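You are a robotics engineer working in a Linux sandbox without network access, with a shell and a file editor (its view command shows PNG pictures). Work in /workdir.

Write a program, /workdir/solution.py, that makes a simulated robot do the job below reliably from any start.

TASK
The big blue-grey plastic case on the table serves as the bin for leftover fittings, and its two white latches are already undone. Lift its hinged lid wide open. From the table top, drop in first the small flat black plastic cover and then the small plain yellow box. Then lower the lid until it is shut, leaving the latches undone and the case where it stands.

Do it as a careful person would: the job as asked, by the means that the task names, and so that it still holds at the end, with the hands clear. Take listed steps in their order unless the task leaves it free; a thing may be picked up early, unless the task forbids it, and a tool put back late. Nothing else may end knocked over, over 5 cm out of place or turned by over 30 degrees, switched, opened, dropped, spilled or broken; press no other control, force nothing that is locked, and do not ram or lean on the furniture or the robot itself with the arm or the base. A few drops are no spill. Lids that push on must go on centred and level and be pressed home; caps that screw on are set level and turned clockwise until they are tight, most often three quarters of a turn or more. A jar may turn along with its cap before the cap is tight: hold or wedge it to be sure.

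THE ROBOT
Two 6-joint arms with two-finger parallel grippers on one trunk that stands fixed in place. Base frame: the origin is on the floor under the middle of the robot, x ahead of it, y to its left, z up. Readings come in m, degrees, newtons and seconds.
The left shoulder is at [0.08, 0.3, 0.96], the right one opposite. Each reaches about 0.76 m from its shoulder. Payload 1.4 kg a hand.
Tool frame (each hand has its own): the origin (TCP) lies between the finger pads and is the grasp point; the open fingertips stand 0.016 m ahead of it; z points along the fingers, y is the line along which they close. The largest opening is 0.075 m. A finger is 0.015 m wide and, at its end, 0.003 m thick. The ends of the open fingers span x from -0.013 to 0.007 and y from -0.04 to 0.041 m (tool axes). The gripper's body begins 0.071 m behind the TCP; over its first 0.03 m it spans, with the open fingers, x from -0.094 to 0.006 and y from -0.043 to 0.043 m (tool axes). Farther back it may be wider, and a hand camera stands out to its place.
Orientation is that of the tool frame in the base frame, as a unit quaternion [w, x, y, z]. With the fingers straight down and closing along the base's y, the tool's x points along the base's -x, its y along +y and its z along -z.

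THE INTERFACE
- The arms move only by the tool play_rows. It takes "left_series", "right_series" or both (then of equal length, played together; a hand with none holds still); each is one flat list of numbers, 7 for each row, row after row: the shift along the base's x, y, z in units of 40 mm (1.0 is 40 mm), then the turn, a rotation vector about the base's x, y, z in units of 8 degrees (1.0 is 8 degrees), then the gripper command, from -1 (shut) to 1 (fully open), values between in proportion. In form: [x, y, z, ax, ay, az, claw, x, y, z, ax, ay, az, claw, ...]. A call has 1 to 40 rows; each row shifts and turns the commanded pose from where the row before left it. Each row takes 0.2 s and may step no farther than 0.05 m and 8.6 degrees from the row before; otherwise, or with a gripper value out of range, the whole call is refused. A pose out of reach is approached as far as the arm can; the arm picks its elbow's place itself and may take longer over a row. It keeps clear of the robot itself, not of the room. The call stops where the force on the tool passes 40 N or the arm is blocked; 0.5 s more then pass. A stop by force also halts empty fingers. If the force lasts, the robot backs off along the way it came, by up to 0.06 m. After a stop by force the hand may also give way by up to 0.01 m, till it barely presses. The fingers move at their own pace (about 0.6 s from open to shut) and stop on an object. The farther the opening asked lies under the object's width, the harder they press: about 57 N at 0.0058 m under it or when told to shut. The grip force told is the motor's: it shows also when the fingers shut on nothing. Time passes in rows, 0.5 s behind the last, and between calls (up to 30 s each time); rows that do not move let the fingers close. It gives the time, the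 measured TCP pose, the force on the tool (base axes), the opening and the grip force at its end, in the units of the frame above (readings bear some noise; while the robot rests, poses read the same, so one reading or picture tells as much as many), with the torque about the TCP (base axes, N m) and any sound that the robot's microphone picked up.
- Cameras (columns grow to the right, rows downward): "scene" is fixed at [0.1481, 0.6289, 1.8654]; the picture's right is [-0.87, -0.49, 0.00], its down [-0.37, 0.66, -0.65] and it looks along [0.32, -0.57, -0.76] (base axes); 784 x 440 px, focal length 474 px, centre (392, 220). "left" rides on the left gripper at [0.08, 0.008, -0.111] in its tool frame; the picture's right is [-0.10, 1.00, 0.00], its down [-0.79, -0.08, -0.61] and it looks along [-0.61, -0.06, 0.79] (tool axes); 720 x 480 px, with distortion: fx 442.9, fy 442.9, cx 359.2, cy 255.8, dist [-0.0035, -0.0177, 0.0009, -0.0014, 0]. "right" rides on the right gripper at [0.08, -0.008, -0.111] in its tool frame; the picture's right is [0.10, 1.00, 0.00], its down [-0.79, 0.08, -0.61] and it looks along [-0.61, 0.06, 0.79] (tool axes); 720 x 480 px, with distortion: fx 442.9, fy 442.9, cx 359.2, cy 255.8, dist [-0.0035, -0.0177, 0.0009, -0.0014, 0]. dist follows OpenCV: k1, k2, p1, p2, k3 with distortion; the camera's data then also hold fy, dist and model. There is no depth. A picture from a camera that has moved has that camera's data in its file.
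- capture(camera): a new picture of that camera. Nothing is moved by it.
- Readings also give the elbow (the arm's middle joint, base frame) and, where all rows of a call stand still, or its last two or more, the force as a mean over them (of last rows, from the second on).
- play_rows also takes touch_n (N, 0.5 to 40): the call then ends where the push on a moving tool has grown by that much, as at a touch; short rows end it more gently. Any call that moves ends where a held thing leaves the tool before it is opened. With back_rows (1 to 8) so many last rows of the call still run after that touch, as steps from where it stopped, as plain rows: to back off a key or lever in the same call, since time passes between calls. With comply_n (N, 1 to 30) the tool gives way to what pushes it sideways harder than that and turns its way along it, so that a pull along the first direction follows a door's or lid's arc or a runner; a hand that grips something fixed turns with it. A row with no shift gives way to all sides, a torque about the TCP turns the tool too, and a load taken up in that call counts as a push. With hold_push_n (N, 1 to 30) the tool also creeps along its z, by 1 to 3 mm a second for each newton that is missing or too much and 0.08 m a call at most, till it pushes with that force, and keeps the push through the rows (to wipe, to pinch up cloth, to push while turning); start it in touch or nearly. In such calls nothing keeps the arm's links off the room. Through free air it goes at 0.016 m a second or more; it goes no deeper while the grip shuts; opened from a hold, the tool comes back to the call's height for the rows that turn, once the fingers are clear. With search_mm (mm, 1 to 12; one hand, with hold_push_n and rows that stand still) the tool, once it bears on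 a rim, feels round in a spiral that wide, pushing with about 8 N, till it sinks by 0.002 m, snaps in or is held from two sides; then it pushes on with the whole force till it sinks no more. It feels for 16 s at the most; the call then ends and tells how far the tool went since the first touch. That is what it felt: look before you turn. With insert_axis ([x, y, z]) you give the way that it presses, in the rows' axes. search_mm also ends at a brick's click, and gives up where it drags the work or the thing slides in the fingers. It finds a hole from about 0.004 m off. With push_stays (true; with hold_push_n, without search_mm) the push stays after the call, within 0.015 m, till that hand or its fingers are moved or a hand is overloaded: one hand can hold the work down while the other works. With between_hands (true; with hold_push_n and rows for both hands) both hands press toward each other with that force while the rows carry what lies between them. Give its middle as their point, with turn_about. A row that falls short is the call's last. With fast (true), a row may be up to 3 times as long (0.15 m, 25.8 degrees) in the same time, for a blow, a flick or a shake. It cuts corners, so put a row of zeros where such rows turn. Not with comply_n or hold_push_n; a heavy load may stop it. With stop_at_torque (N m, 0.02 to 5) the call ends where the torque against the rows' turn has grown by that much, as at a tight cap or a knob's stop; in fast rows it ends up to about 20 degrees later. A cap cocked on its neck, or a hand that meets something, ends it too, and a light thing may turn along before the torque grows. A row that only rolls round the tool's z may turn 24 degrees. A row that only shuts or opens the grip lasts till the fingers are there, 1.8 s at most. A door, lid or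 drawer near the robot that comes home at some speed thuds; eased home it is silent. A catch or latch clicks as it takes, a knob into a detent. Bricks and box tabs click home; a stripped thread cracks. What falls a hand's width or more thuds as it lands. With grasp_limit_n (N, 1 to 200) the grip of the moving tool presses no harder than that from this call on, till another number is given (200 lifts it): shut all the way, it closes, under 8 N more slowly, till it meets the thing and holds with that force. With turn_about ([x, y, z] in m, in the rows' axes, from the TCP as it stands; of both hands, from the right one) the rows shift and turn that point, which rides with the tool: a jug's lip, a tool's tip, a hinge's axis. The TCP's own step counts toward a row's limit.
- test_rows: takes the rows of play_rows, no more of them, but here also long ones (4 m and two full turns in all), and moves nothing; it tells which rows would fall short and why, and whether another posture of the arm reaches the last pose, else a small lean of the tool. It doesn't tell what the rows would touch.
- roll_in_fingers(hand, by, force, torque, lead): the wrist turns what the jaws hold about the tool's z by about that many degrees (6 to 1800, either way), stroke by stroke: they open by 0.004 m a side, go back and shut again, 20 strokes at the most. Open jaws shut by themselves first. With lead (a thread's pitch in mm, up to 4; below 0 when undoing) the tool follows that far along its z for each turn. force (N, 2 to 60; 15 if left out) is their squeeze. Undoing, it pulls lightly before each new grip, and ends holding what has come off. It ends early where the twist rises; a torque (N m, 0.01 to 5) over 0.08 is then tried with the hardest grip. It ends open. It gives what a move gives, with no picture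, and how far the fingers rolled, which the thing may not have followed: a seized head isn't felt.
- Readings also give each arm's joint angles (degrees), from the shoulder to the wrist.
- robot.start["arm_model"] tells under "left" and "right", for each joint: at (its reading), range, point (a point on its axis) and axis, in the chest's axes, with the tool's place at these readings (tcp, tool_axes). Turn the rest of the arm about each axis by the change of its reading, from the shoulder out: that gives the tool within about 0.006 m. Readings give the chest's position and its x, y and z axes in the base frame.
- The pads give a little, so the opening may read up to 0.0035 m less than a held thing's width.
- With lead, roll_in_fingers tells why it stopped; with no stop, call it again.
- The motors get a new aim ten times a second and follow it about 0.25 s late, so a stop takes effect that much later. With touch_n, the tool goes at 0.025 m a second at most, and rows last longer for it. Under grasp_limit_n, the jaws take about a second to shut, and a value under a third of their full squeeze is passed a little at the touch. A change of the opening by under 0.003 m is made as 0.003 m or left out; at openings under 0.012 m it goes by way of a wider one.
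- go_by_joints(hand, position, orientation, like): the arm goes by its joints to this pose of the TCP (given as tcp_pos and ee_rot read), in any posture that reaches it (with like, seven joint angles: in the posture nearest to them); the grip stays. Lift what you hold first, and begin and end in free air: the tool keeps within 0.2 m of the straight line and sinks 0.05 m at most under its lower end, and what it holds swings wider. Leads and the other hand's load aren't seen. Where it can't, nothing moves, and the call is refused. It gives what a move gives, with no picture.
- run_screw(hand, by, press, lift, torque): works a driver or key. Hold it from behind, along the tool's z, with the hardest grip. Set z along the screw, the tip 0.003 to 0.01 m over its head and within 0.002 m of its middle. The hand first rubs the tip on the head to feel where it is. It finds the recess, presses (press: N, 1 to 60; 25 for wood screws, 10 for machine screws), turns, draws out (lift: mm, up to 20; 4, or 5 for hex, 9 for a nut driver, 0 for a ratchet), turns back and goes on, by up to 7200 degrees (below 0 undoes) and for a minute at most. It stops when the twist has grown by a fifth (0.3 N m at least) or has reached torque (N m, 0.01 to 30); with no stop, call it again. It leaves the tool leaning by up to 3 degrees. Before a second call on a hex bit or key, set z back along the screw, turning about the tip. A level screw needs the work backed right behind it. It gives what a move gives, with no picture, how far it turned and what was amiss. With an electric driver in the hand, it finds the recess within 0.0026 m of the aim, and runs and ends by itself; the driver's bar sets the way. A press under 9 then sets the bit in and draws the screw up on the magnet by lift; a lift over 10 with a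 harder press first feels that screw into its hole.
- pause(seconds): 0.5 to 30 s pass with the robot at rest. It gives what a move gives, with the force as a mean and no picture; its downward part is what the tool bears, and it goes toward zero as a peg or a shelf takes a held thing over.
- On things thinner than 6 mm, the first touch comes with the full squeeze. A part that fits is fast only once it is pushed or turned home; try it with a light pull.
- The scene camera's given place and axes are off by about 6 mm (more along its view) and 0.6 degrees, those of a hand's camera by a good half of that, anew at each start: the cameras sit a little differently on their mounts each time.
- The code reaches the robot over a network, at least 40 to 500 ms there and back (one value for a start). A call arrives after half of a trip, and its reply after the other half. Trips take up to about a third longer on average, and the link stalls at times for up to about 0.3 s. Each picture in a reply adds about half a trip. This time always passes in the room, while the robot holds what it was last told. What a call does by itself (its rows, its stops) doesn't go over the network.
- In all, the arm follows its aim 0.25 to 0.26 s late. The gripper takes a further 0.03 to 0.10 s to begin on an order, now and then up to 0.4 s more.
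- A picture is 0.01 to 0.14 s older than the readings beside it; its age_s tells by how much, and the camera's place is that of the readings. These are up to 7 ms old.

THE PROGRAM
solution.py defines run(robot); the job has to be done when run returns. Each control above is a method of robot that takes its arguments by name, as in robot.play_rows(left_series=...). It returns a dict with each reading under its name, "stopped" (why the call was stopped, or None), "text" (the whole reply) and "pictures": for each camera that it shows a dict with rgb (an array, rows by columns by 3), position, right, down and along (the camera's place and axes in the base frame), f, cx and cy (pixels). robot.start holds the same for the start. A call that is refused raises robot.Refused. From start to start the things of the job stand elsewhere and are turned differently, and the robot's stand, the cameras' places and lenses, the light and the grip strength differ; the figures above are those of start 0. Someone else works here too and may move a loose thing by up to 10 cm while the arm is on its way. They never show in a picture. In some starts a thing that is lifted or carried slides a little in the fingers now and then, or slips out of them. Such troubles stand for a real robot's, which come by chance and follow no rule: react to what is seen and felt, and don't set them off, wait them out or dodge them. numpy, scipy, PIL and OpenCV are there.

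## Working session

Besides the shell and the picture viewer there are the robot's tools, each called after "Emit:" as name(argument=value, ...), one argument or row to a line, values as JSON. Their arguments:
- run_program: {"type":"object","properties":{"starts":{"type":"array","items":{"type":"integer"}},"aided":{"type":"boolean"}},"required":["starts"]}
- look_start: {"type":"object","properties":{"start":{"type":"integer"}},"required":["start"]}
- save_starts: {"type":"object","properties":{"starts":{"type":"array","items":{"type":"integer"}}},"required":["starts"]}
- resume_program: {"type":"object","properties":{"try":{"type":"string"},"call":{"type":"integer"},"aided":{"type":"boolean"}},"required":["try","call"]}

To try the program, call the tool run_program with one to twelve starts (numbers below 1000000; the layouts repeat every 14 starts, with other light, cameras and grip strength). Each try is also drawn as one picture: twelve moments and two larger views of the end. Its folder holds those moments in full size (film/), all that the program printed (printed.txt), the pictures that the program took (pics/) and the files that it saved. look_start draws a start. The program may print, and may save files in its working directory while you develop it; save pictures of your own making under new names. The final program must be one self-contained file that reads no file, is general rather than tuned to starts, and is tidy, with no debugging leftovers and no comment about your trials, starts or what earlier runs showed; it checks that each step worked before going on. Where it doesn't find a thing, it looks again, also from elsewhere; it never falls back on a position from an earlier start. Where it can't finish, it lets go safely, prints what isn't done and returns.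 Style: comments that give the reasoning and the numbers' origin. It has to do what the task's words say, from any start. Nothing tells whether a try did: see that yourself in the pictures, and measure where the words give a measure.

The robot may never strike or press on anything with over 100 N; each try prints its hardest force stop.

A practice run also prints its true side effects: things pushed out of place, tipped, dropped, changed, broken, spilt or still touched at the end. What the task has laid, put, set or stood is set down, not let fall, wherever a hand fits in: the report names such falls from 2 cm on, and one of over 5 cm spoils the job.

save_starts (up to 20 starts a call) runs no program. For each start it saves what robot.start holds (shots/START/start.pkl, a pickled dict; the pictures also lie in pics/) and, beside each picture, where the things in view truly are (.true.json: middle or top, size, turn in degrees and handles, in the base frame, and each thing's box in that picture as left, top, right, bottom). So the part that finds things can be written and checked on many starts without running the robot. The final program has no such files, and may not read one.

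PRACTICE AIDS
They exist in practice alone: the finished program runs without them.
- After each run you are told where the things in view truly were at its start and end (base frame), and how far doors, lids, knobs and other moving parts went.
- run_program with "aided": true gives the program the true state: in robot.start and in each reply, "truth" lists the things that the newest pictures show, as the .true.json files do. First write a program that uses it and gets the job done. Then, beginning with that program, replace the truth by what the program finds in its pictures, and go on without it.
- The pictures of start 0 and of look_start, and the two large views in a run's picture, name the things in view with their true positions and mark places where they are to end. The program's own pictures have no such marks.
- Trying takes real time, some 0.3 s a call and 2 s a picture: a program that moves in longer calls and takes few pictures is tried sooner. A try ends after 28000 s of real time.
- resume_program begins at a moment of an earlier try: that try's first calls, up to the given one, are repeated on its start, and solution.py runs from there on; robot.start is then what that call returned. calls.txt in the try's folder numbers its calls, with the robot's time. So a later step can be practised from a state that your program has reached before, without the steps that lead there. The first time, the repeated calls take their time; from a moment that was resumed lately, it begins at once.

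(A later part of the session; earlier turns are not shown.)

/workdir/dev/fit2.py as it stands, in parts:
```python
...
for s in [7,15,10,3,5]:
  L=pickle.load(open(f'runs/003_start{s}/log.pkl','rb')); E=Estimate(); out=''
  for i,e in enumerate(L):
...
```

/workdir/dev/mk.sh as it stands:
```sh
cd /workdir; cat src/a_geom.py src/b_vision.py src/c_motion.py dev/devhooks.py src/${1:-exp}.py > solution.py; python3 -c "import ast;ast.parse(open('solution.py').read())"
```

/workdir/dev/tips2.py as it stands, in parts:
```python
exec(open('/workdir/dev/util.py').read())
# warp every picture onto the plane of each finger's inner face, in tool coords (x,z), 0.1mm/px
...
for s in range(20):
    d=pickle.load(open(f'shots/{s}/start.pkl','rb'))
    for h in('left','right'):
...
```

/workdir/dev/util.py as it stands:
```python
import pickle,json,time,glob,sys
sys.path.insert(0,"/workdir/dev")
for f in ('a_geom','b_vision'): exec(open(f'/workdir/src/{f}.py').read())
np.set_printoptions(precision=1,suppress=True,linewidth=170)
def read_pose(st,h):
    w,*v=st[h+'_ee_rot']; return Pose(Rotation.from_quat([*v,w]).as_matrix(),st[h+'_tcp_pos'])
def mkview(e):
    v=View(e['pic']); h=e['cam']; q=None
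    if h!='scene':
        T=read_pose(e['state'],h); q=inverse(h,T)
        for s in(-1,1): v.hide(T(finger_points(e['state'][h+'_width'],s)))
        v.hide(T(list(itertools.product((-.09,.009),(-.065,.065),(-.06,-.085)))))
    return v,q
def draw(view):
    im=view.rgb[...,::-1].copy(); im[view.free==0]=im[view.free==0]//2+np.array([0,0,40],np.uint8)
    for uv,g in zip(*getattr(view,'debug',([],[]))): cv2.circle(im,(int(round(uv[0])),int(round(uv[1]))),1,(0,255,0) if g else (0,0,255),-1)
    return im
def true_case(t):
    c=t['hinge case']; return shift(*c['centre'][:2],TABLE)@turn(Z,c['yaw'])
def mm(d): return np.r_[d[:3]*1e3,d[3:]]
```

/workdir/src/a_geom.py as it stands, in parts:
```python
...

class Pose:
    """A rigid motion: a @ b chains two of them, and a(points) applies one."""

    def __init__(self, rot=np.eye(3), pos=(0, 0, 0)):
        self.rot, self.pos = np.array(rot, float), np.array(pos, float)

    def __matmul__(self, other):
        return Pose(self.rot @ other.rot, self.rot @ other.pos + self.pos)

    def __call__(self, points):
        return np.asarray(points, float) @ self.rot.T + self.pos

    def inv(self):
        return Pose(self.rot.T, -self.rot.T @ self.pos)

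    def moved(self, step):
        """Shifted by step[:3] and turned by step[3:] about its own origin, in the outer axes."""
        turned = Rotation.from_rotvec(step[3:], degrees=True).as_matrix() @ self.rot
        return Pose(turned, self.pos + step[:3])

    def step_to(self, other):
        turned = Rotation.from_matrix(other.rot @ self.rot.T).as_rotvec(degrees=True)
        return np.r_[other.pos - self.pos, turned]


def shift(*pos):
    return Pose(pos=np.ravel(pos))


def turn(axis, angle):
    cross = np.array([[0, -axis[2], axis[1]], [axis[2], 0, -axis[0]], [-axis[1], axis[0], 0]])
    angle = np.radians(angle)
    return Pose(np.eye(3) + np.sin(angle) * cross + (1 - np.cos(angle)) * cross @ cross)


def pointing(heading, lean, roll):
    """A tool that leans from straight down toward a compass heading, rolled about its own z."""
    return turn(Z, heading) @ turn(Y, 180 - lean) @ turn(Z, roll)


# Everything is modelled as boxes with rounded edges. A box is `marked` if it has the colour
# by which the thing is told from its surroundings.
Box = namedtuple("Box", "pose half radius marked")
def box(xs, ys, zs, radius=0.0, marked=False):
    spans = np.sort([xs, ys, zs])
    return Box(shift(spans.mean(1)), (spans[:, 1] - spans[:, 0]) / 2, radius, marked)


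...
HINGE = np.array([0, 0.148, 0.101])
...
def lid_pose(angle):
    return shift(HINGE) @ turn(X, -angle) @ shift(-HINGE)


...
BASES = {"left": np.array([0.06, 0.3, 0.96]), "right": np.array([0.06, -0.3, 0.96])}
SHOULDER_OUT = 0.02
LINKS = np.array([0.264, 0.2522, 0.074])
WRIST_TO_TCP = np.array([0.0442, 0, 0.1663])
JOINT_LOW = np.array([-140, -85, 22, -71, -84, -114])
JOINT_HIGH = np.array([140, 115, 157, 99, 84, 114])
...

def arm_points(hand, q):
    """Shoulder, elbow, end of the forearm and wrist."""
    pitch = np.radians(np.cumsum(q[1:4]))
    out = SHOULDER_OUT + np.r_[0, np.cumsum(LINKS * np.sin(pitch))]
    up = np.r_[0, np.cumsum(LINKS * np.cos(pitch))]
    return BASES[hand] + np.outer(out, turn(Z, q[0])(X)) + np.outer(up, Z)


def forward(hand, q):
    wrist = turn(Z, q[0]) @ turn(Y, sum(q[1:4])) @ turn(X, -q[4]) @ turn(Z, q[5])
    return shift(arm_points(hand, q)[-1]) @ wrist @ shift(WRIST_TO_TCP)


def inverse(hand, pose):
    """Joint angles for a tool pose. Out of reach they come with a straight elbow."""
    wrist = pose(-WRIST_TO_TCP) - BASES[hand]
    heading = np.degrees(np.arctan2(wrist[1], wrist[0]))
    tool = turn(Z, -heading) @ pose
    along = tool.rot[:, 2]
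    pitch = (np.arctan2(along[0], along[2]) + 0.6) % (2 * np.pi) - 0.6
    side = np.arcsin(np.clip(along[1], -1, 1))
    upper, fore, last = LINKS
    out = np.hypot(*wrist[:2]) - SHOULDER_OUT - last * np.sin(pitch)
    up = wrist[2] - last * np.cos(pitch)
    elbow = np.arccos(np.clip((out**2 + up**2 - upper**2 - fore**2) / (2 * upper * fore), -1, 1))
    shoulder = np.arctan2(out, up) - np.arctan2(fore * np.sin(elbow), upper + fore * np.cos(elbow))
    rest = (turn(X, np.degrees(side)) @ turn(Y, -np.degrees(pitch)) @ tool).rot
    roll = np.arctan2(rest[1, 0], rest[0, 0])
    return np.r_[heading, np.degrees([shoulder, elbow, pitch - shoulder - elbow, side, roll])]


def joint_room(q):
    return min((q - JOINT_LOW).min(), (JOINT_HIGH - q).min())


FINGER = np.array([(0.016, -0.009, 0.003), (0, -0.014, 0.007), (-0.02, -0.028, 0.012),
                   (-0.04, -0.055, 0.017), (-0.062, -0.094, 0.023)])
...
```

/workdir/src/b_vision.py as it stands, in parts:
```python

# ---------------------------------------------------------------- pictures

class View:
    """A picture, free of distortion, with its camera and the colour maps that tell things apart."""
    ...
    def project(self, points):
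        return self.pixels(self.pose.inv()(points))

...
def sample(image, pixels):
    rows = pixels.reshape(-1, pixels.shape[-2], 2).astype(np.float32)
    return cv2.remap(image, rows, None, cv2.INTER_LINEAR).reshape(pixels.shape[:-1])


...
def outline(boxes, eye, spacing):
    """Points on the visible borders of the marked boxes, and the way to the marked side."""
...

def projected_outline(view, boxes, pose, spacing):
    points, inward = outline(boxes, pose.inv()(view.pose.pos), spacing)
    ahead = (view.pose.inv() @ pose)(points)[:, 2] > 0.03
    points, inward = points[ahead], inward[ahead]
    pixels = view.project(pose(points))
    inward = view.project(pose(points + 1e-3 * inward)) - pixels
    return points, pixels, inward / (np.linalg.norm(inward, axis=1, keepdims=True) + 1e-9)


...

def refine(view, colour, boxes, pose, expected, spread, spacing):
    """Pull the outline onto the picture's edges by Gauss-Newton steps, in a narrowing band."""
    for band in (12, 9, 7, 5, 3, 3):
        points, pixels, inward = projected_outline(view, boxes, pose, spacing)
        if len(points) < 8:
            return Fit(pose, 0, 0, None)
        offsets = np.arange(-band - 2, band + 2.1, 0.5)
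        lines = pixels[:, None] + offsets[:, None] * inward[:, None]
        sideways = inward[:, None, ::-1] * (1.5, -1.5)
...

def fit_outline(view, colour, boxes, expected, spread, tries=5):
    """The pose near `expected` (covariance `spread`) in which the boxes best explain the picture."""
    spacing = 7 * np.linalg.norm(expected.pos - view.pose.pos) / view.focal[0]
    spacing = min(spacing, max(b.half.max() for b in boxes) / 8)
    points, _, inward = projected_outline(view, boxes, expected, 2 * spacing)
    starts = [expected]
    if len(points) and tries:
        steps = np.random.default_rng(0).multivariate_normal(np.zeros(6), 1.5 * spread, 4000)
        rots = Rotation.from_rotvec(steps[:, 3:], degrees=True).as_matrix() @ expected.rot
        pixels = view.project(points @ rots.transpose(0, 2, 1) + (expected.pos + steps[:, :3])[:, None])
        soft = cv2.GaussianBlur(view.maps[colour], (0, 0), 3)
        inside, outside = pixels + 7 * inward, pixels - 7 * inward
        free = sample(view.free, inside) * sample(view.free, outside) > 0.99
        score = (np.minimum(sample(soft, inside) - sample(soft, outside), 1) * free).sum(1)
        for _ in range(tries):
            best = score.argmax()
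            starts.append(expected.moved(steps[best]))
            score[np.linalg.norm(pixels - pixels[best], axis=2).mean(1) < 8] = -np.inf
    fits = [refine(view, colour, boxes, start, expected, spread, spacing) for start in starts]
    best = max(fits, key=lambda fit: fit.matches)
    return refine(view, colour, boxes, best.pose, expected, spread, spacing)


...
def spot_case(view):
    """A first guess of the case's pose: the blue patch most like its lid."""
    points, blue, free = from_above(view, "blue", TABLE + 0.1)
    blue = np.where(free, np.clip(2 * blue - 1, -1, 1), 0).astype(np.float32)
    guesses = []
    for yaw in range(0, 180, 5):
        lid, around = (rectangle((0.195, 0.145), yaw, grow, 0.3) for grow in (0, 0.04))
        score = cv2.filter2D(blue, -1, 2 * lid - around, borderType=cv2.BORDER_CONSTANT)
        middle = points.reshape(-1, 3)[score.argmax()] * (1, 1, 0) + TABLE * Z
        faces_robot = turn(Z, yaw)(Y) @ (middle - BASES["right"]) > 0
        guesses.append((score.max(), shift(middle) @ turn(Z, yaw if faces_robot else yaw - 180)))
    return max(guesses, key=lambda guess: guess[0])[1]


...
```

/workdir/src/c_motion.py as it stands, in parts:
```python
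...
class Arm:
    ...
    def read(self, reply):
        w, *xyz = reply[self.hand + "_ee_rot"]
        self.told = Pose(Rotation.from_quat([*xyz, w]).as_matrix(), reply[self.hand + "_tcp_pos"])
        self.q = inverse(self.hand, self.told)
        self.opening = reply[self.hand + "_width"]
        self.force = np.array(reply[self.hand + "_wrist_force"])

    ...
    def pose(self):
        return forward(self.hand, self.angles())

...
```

View /workdir/dev/z.png

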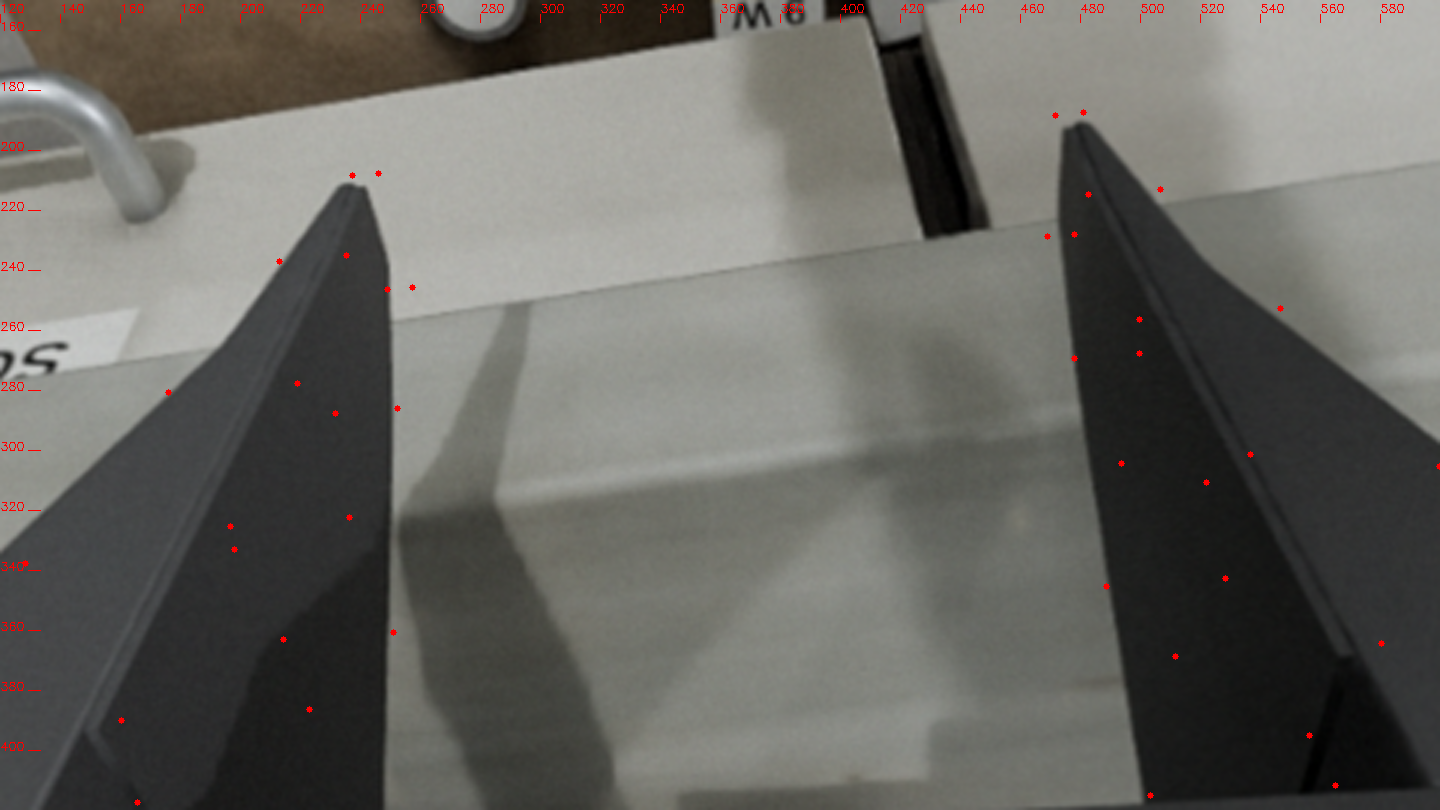

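```bash
cd /workdir && mkdir -p old && cp src/*.py old/ && python3 - <<'E'
import re
s=open('src/a_geom.py').read()
a=s.index('class Pose:'); b=s.index('# Everything is modelled')
s=s[:a]+'''class Pose:
    """A rigid motion, or an array of them: a @ b chains two, and a(points) applies one."""

    def __init__(self, rot=np.eye(3), pos=(0, 0, 0)):
        shape = np.broadcast_shapes(np.shape(rot)[:-2], np.shape(pos)[:-1])
        self.rot = np.broadcast_to(rot, shape + (3, 3)).astype(float)
        self.pos = np.broadcast_to(pos, shape + (3,)).astype(float)

    def __getitem__(self, index):
        return Pose(self.rot[index], self.pos[index])

    def __matmul__(self, other):
        return Pose(self.rot @ other.rot, (self.rot @ other.pos[..., None])[..., 0] + self.pos)

    def __call__(self, points):
        pos = self.pos if np.ndim(points) == 1 else self.pos[..., None, :]
        return np.asarray(points) @ self.rot.swapaxes(-1, -2) + pos

    def inv(self):
        return Pose(self.rot.swapaxes(-1, -2)) @ Pose(pos=-self.pos)

    def moved(self, step):
        """Shifted by step[:3] and turned by step[3:] about its own origin, in the outer axes."""
        turned = Rotation.from_rotvec(step[..., 3:], degrees=True).as_matrix() @ self.rot
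        return Pose(turned, self.pos + step[..., :3])

    def step_to(self, other):
        turned = Rotation.from_matrix(other.rot @ self.rot.swapaxes(-1, -2)).as_rotvec(degrees=True)
        return np.concatenate([other.pos - self.pos, turned], -1)


def shift(x, y, z):
    return Pose(pos=np.stack(np.broadcast_arrays(x, y, z), -1))


def turn(axis, angle):
    cross, angle = np.cross(np.eye(3), axis), np.radians(angle)[..., None, None]
    return Pose(np.eye(3) + np.sin(angle) * cross + (1 - np.cos(angle)) * (cross @ cross))


def pointing(heading, lean, roll):
    """A tool that leans from straight down toward a compass heading, rolled about its own z."""
    return turn(Z, heading) @ turn(Y, 180 - lean) @ turn(Z, roll)


def combinations(*choices):
    """One flat array for each list of choices, which together hold every combination."""
    return [grid.ravel() for grid in np.meshgrid(*choices, indexing="ij")]


'''+s[b:]
s=s.replace("Box(shift(spans.mean(1))","Box(shift(*spans.mean(1))")
s=s.replace("shift(HINGE) @ turn(X, -angle) @ shift(-HINGE)","shift(*HINGE) @ turn(X, -angle) @ shift(*-HINGE)")
a=s.index('def arm_points'); b=s.index('FINGER = ')
s=s[:a]+'''def arm_points(hand, q):
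    """Shoulder, elbow, end of the forearm and wrist."""
    pitch = np.radians(np.cumsum(q[..., 1:4], -1))
    links = LINKS[:, None] * np.stack([np.sin(pitch), 0 * pitch, np.cos(pitch)], -1)
    return BASES[hand] + turn(Z, q[..., 0])(np.cumsum(np.insert(links, 0, SHOULDER_OUT * X, -2), -2))


def forward(hand, q):
    wrist = turn(Z, q[..., 0]) @ turn(Y, q[..., 1:4].sum(-1)) @ turn(X, -q[..., 4]) @ turn(Z, q[..., 5])
    return Pose(wrist.rot, arm_points(hand, q)[..., -1, :]) @ shift(*WRIST_TO_TCP)


def inverse(hand, pose):
    """Joint angles for a tool pose. Out of reach they come with a straight elbow."""
    x, y, z = np.moveaxis(pose(-WRIST_TO_TCP) - BASES[hand], -1, 0)
    heading = np.arctan2(y, x)
    tool = turn(Z, -np.degrees(heading)) @ pose
    ahead, aside, upward = np.moveaxis(tool.rot[..., 2], -1, 0)
    pitch, side = np.arctan2(ahead, upward) % (2 * np.pi), np.arcsin(np.clip(aside, -1, 1))
    upper, fore, last = LINKS
    out, up = np.hypot(x, y) - SHOULDER_OUT - last * np.sin(pitch), z - last * np.cos(pitch)
    elbow = np.arccos(np.clip((out**2 + up**2 - upper**2 - fore**2) / (2 * upper * fore), -1, 1))
    shoulder = np.arctan2(out, up) - np.arctan2(fore * np.sin(elbow), upper + fore * np.cos(elbow))
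    rest = (turn(X, np.degrees(side)) @ turn(Y, -np.degrees(pitch)) @ tool).rot
    roll = np.arctan2(rest[..., 1, 0], rest[..., 0, 0])
    return np.degrees(np.stack([heading, shoulder, elbow, pitch - shoulder - elbow, side, roll], -1))


def joint_room(q):
    return np.minimum(q - JOINT_LOW, JOINT_HIGH - q).min(-1)


'''+s[b:]
open('src/a_geom.py','w').write(s)
E
cat > /tmp/t.py <<'E'
import numpy as np,time
A={};B={}
exec(open('/workdir/old/a_geom.py').read(),A); exec(open('/workdir/src/a_geom.py').read(),B)
q=np.random.uniform([-60,-20,30,-60,-80,-110],[60,80,140,90,80,110],(200,6))
P=B['forward']('left',q); q2=B['inverse']('left',P)
print(np.sort(abs(q2-q).max(1))[[100,150,180,-1]])
print(max(abs(A['forward']('left',k).pos-P[i].pos).max()+abs(A['forward']('left',k).rot-P[i].rot).max() for i,k in enumerate(q)))
for M in(A,B):
    t=time.time()
    for k in q: M['inverse']('left',M['forward']('left',k))
    print((time.time()-t)/200)
q=np.tile(q,(100,1)); t=time.time(); B['inverse']('left',B['forward']('left',q)); print(time.time()-t)
print(B['turn'](B['Z'],30).rot)
E
python3 /tmp/t.py
```

```text
[2.84217094e-14 4.26325641e-14 5.68434189e-14 3.60000000e+02]
2.220446049250313e-16
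0.00017070531845092774
0.0005153214931488037
0.04062008857727051
[[ 0.8660254 -0.5        0.       ]
 [ 0.5        0.8660254  0.       ]
 [ 0.         0.         1.       ]]
```

```bash
cd /workdir && python3 - <<'E'
s=open('src/b_vision.py').read()
s=s.replace('''def projected_outline(view, boxes, pose, spacing):
    points, inward = outline(boxes, pose.inv()(view.pose.pos), spacing)''','''def projected_outline(view, shape, pose, spacing):
    points, inward = shape(pose.inv()(view.pose.pos), spacing)''')
s=s.replace("def refine(view, colour, boxes,","def refine(view, colour, shape,").replace("projected_outline(view, boxes, pose, spacing)","projected_outline(view, shape, pose, spacing)")
s=s.replace("def fit_outline(view, colour, boxes, expected, spread, tries=5):","def fit_outline(view, colour, shape, expected, spread, spacing, tries=5):")
s=s.replace('''    spacing = 7 * np.linalg.norm(expected.pos - view.pose.pos) / view.focal[0]
    spacing = min(spacing, max(b.half.max() for b in boxes) / 8)
''','')
s=s.replace("projected_outline(view, boxes, expected","projected_outline(view, shape, expected").replace("refine(view, colour, boxes,","refine(view, colour, shape,")
s=s.replace("shift(middle)","shift(*middle)")
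open('src/b_vision.py','w').write(s)
E
cat > dev/tips3.py <<'E'
exec(open('/workdir/dev/util.py').read())
import scipy.optimize as so
V=[]
for s in range(20):
    d=pickle.load(open(f'shots/{s}/start.pkl','rb'))
    for h in('left','right'):
        v=View(d['pictures'][h]); T=read_pose(d,h); v.pose=T.inv()@v.pose; V.append((s,h,v,d[h+'_width']))
for s in (7,15,10,3,5):
    for e in pickle.load(open(f'runs/003_start{s}/log.pkl','rb')):
        if e['cam']!='scene':
            v=View(e['pic']); T=read_pose(e['state'],e['cam']); v.pose=T.inv()@v.pose; V.append((s,e['cam'],v,e['state'][e['cam']+'_width']))
v=V[0][2]
def back(px,axis,val):
    d=v.pose.rot@np.r_[(np.array(px)-v.centre)/v.focal,1]; return v.pose.pos+d*(val-v.pose.pos[axis])/d[axis]
Lp=[(120,334),(197,263),(234,211),(242,213),(249,239),(248,380)]; Rp=[(600,297),(522,237),(482,191),(474,193),(473,219),(496,380)]
E0=[]
for i,(l,r) in enumerate(zip(Lp,Rp)):
    a,b=(back(l,0,.005),back(r,0,.005)) if i<3 else (back(l,1,-.0375),back(r,1,.0375))
    print(a*1e3,b*1e3); E0.append((a*(1,-1,1)+b)/2-(0,.0375,0))
E0=np.array(E0)
def fo(E,opening,eye,spacing):
    pts,inw=[],[]
    for side in(-1,1):
        c=(E+(0,opening/2,0))*(1,side,1)
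        for a,b in zip(c,c[1:]):
            n=max(3,int(np.linalg.norm(b-a)/spacing)); 
            w=np.cross(b-a,a-eye)*side; w/=np.linalg.norm(w); w*=np.sign(w@(c.mean(0)-a))
            pts+=list(np.linspace(a,b,n+2)[1:-1]); inw+=[w]*n
    return np.array(pts),np.array(inw)
from functools import partial
spread=np.diag([.003]*3+[.35]*3)**2
E=E0.copy(); SP=.003
for it in range(3):
    obs=[]; steps=[]
    for s,h,v,w in V:
        f=fit_outline(v,'black',partial(fo,E,w),Pose(),spread,SP,tries=2)
        if f.share>.7:
            p,px,inw=projected_outline(v,partial(fo,E,w),f.pose,SP)
            off=np.arange(-5,5.1,.25); pr=sample(v.maps['black'],px[:,None]+off[:,None]*inw[:,None]); rise=pr[:,8:]-pr[:,:-8]; o=off[4:-4]
            cr=np.maximum(rise-.7*rise.max(1)[:,None],1e-9); miss=cr@o/cr.sum(1); ok=rise.max(1)>.25
            obs.append((v,w,f.pose,px+miss[:,None]*inw,inw,ok,s,h)); steps.append(mm(Pose().step_to(f.pose)))
        if it==2: print(s,h,f.matches,round(f.share,2),mm(Pose().step_to(f.pose)))
    keys=sorted({(o[6],o[7]) for o in obs}); print(len(obs),len(keys),np.mean(steps,0),np.std(steps,0))
    cnt=[max(3,int(np.linalg.norm(b-a)/SP)) for a,b in zip(E,E[1:])]
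    def pts(E,w):
        return np.vstack([np.linspace(a,b,n+2)[1:-1] for side in(-1,1) for c in [(E+(0,w/2,0))*(1,side,1)] for a,b,n in zip(c,c[1:],cnt)])
    def res(x):
        En=E+x[:18].reshape(6,3)*1e-3; m=x[18:].reshape(-1,6)*([1e-3]*3+[1]*3); r=[(En-E0).ravel()/np.array([[.002,.01,.004]]*3+[[.004,.0007,.004]]*3).ravel(),(m/np.sqrt(np.diag(spread))).ravel()]
        for v,w,_,px,inw,ok,s,h in obs:
            r.append((((v.project(Pose().moved(m[keys.index((s,h))])(pts(En,w)))-px)*inw).sum(1)*ok)/1.5)
        return np.concatenate(r)
    x=so.least_squares(res,np.zeros(18+6*len(keys)),loss='soft_l1',max_nfev=6).x
    E=E+x[:18].reshape(6,3)*1e-3; print(E*1e3, np.std(x[18:].reshape(-1,6),0))
E
time python3 dev/tips3.py | cut -c1-120 | awk 'NR<32 || NR%4==0 || /\[\[|^ \[/'
```

```text
[  5.  -58.9 -36.6] [  5.   56.9 -35.4]
[  5.  -47.2 -10. ] [ 5.  46.4 -9.8]
[  5.  -42.5  17.8] [ 5.  41.1 17.1]
[  8.  -37.5  11.1] [ 7.1 37.5 12.7]
[ -1.8 -37.5  10.2] [-2.1 37.5 11.6]
[-29.5 -37.5 -26.4] [-31.5  37.5 -30.2]
69 34 [-2.3 -0.3  2.1  0.   0.1  0. ] [2.3 1.8 2.3 0.1 0.  0.1]
[[  4.8  19.3 -36.1]
 [  5.3   8.1 -10.2]
 [  4.9   3.5  17.2]
 [  7.2  -0.3  11.9]
 [ -3.   -0.8  11.5]
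 [-31.9  -0.6 -27.6]] [1.6 1.4 1.1 0.3 0.3 0.4]
87 39 [-0.5 -0.3  0.2 -0.   0.   0. ] [2.2 1.8 2.6 0.1 0.  0.1]
[[  5.1  18.8 -36.1]
 [  5.8   7.6 -10.5]
 [  5.1   3.4  16.8]
 [  7.1  -0.3  11.9]
 [ -3.7  -0.8  11.7]
 [-33.   -0.4 -27.2]] [1.5 1.4 1.1 0.3 0.3 0.4]
0 left 80 1.0 [ 1.9 -0.3 -2.1 -0.2  0.   0.1]
0 right 68 0.85 [-1.5 -2.   2.6  0.1  0.  -0. ]
1 left 80 1.0 [ 0.   0.2 -1.1  0.   0.  -0.1]
1 right 62 0.78 [-1.1  0.4 -2.8  0.1 -0.  -0.1]
2 left 80 1.0 [ 1.8  0.3  1.7  0.   0.1 -0.1]
2 right 60 0.75 [-1.6 -0.1  1.1  0.1  0.1 -0. ]
3 left 69 0.86 [-3.3 -0.1  4.9 -0.1  0.   0. ]
3 right 61 0.76 [ 1.6 -2.3 -2.9 -0.  -0.   0. ]
4 left 79 0.99 [-3.9 -0.5  2.  -0.2 -0.   0.1]
4 right 71 0.89 [-1.5  1.1 -2.8  0.  -0.  -0. ]
5 left 80 1.0 [-3.7  3.4 -2.5  0.1 -0.  -0.1]
5 right 67 0.84 [ 1.3 -0.6 -2.5 -0.   0.   0.1]
7 right 70 0.88 [-2.5 -2.7  3.   0.1  0.  -0. ]
9 right 69 0.86 [-1.9  1.5  1.2  0.   0.   0. ]
11 right 57 0.71 [-1.1 -0.2  6.4 -0.   0.   0. ]
13 right 70 0.88 [-4.7 -3.4  0.6  0.1 -0.  -0. ]
15 right 62 0.78 [ 0.9  1.4 -3.2 -0.  -0.   0.1]
17 right 65 0.81 [-2.3  0.1  1.   0.1  0.  -0.1]
19 right 58 0.72 [ 0.7  1.5  2.6  0.   0.1 -0. ]
7 right 49 0.61 [-2.4 -2.8  2.5  0.   0.  -0. ]
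7 left 80 1.0 [ 1.7  1.8  0.8 -0.1  0.1  0. ]
15 right 68 0.85 [ 0.7  1.5 -3.3 -0.1  0.   0. ]
15 right 68 0.85 [ 0.9  1.4 -3.4  0.1 -0.1 -0.1]
15 left 80 1.0 [-0.7 -1.6  1.7 -0.1 -0.   0.1]
10 right 78 0.98 [ 0.2 -0.2 -1.8  0.2  0.  -0.1]
10 right 58 0.72 [ 1.2 -0.4 -1.6  0.2  0.  -0.2]
10 left 77 0.96 [ 0.4 -0.5  4.   0.   0.1 -0. ]
3 right 55 0.69 [ 1.8 -2.4 -2.6 -0.  -0.   0. ]
3 right 68 0.85 [ 1.4 -2.6 -2.3 -0.1  0.   0.1]
3 left 79 0.99 [-2.7 -0.2  4.6 -0.1 -0.   0. ]
5 right 59 0.74 [ 1.2 -1.6 -2.1 -0.  -0.   0.1]
5 left 80 1.0 [-4.5  3.3 -2.7  0.1  0.  -0.1]
89 40 [-0.3 -0.3  0.  -0.   0.   0. ] [2.1 1.8 2.7 0.1 0.  0.1]
[[  5.5  18.4 -36.1]
 [  6.1   7.3 -10.9]
 [  5.3   3.3  16.5]
 [  7.1  -0.4  11.9]
 [ -4.2  -0.6  11.9]
 [-34.1  -0.1 -26.9]] [1.5 1.4 1.2 0.3 0.3 0.4]
real	1m30.683s
user	1m33.360s
sys	0m1.598s
```

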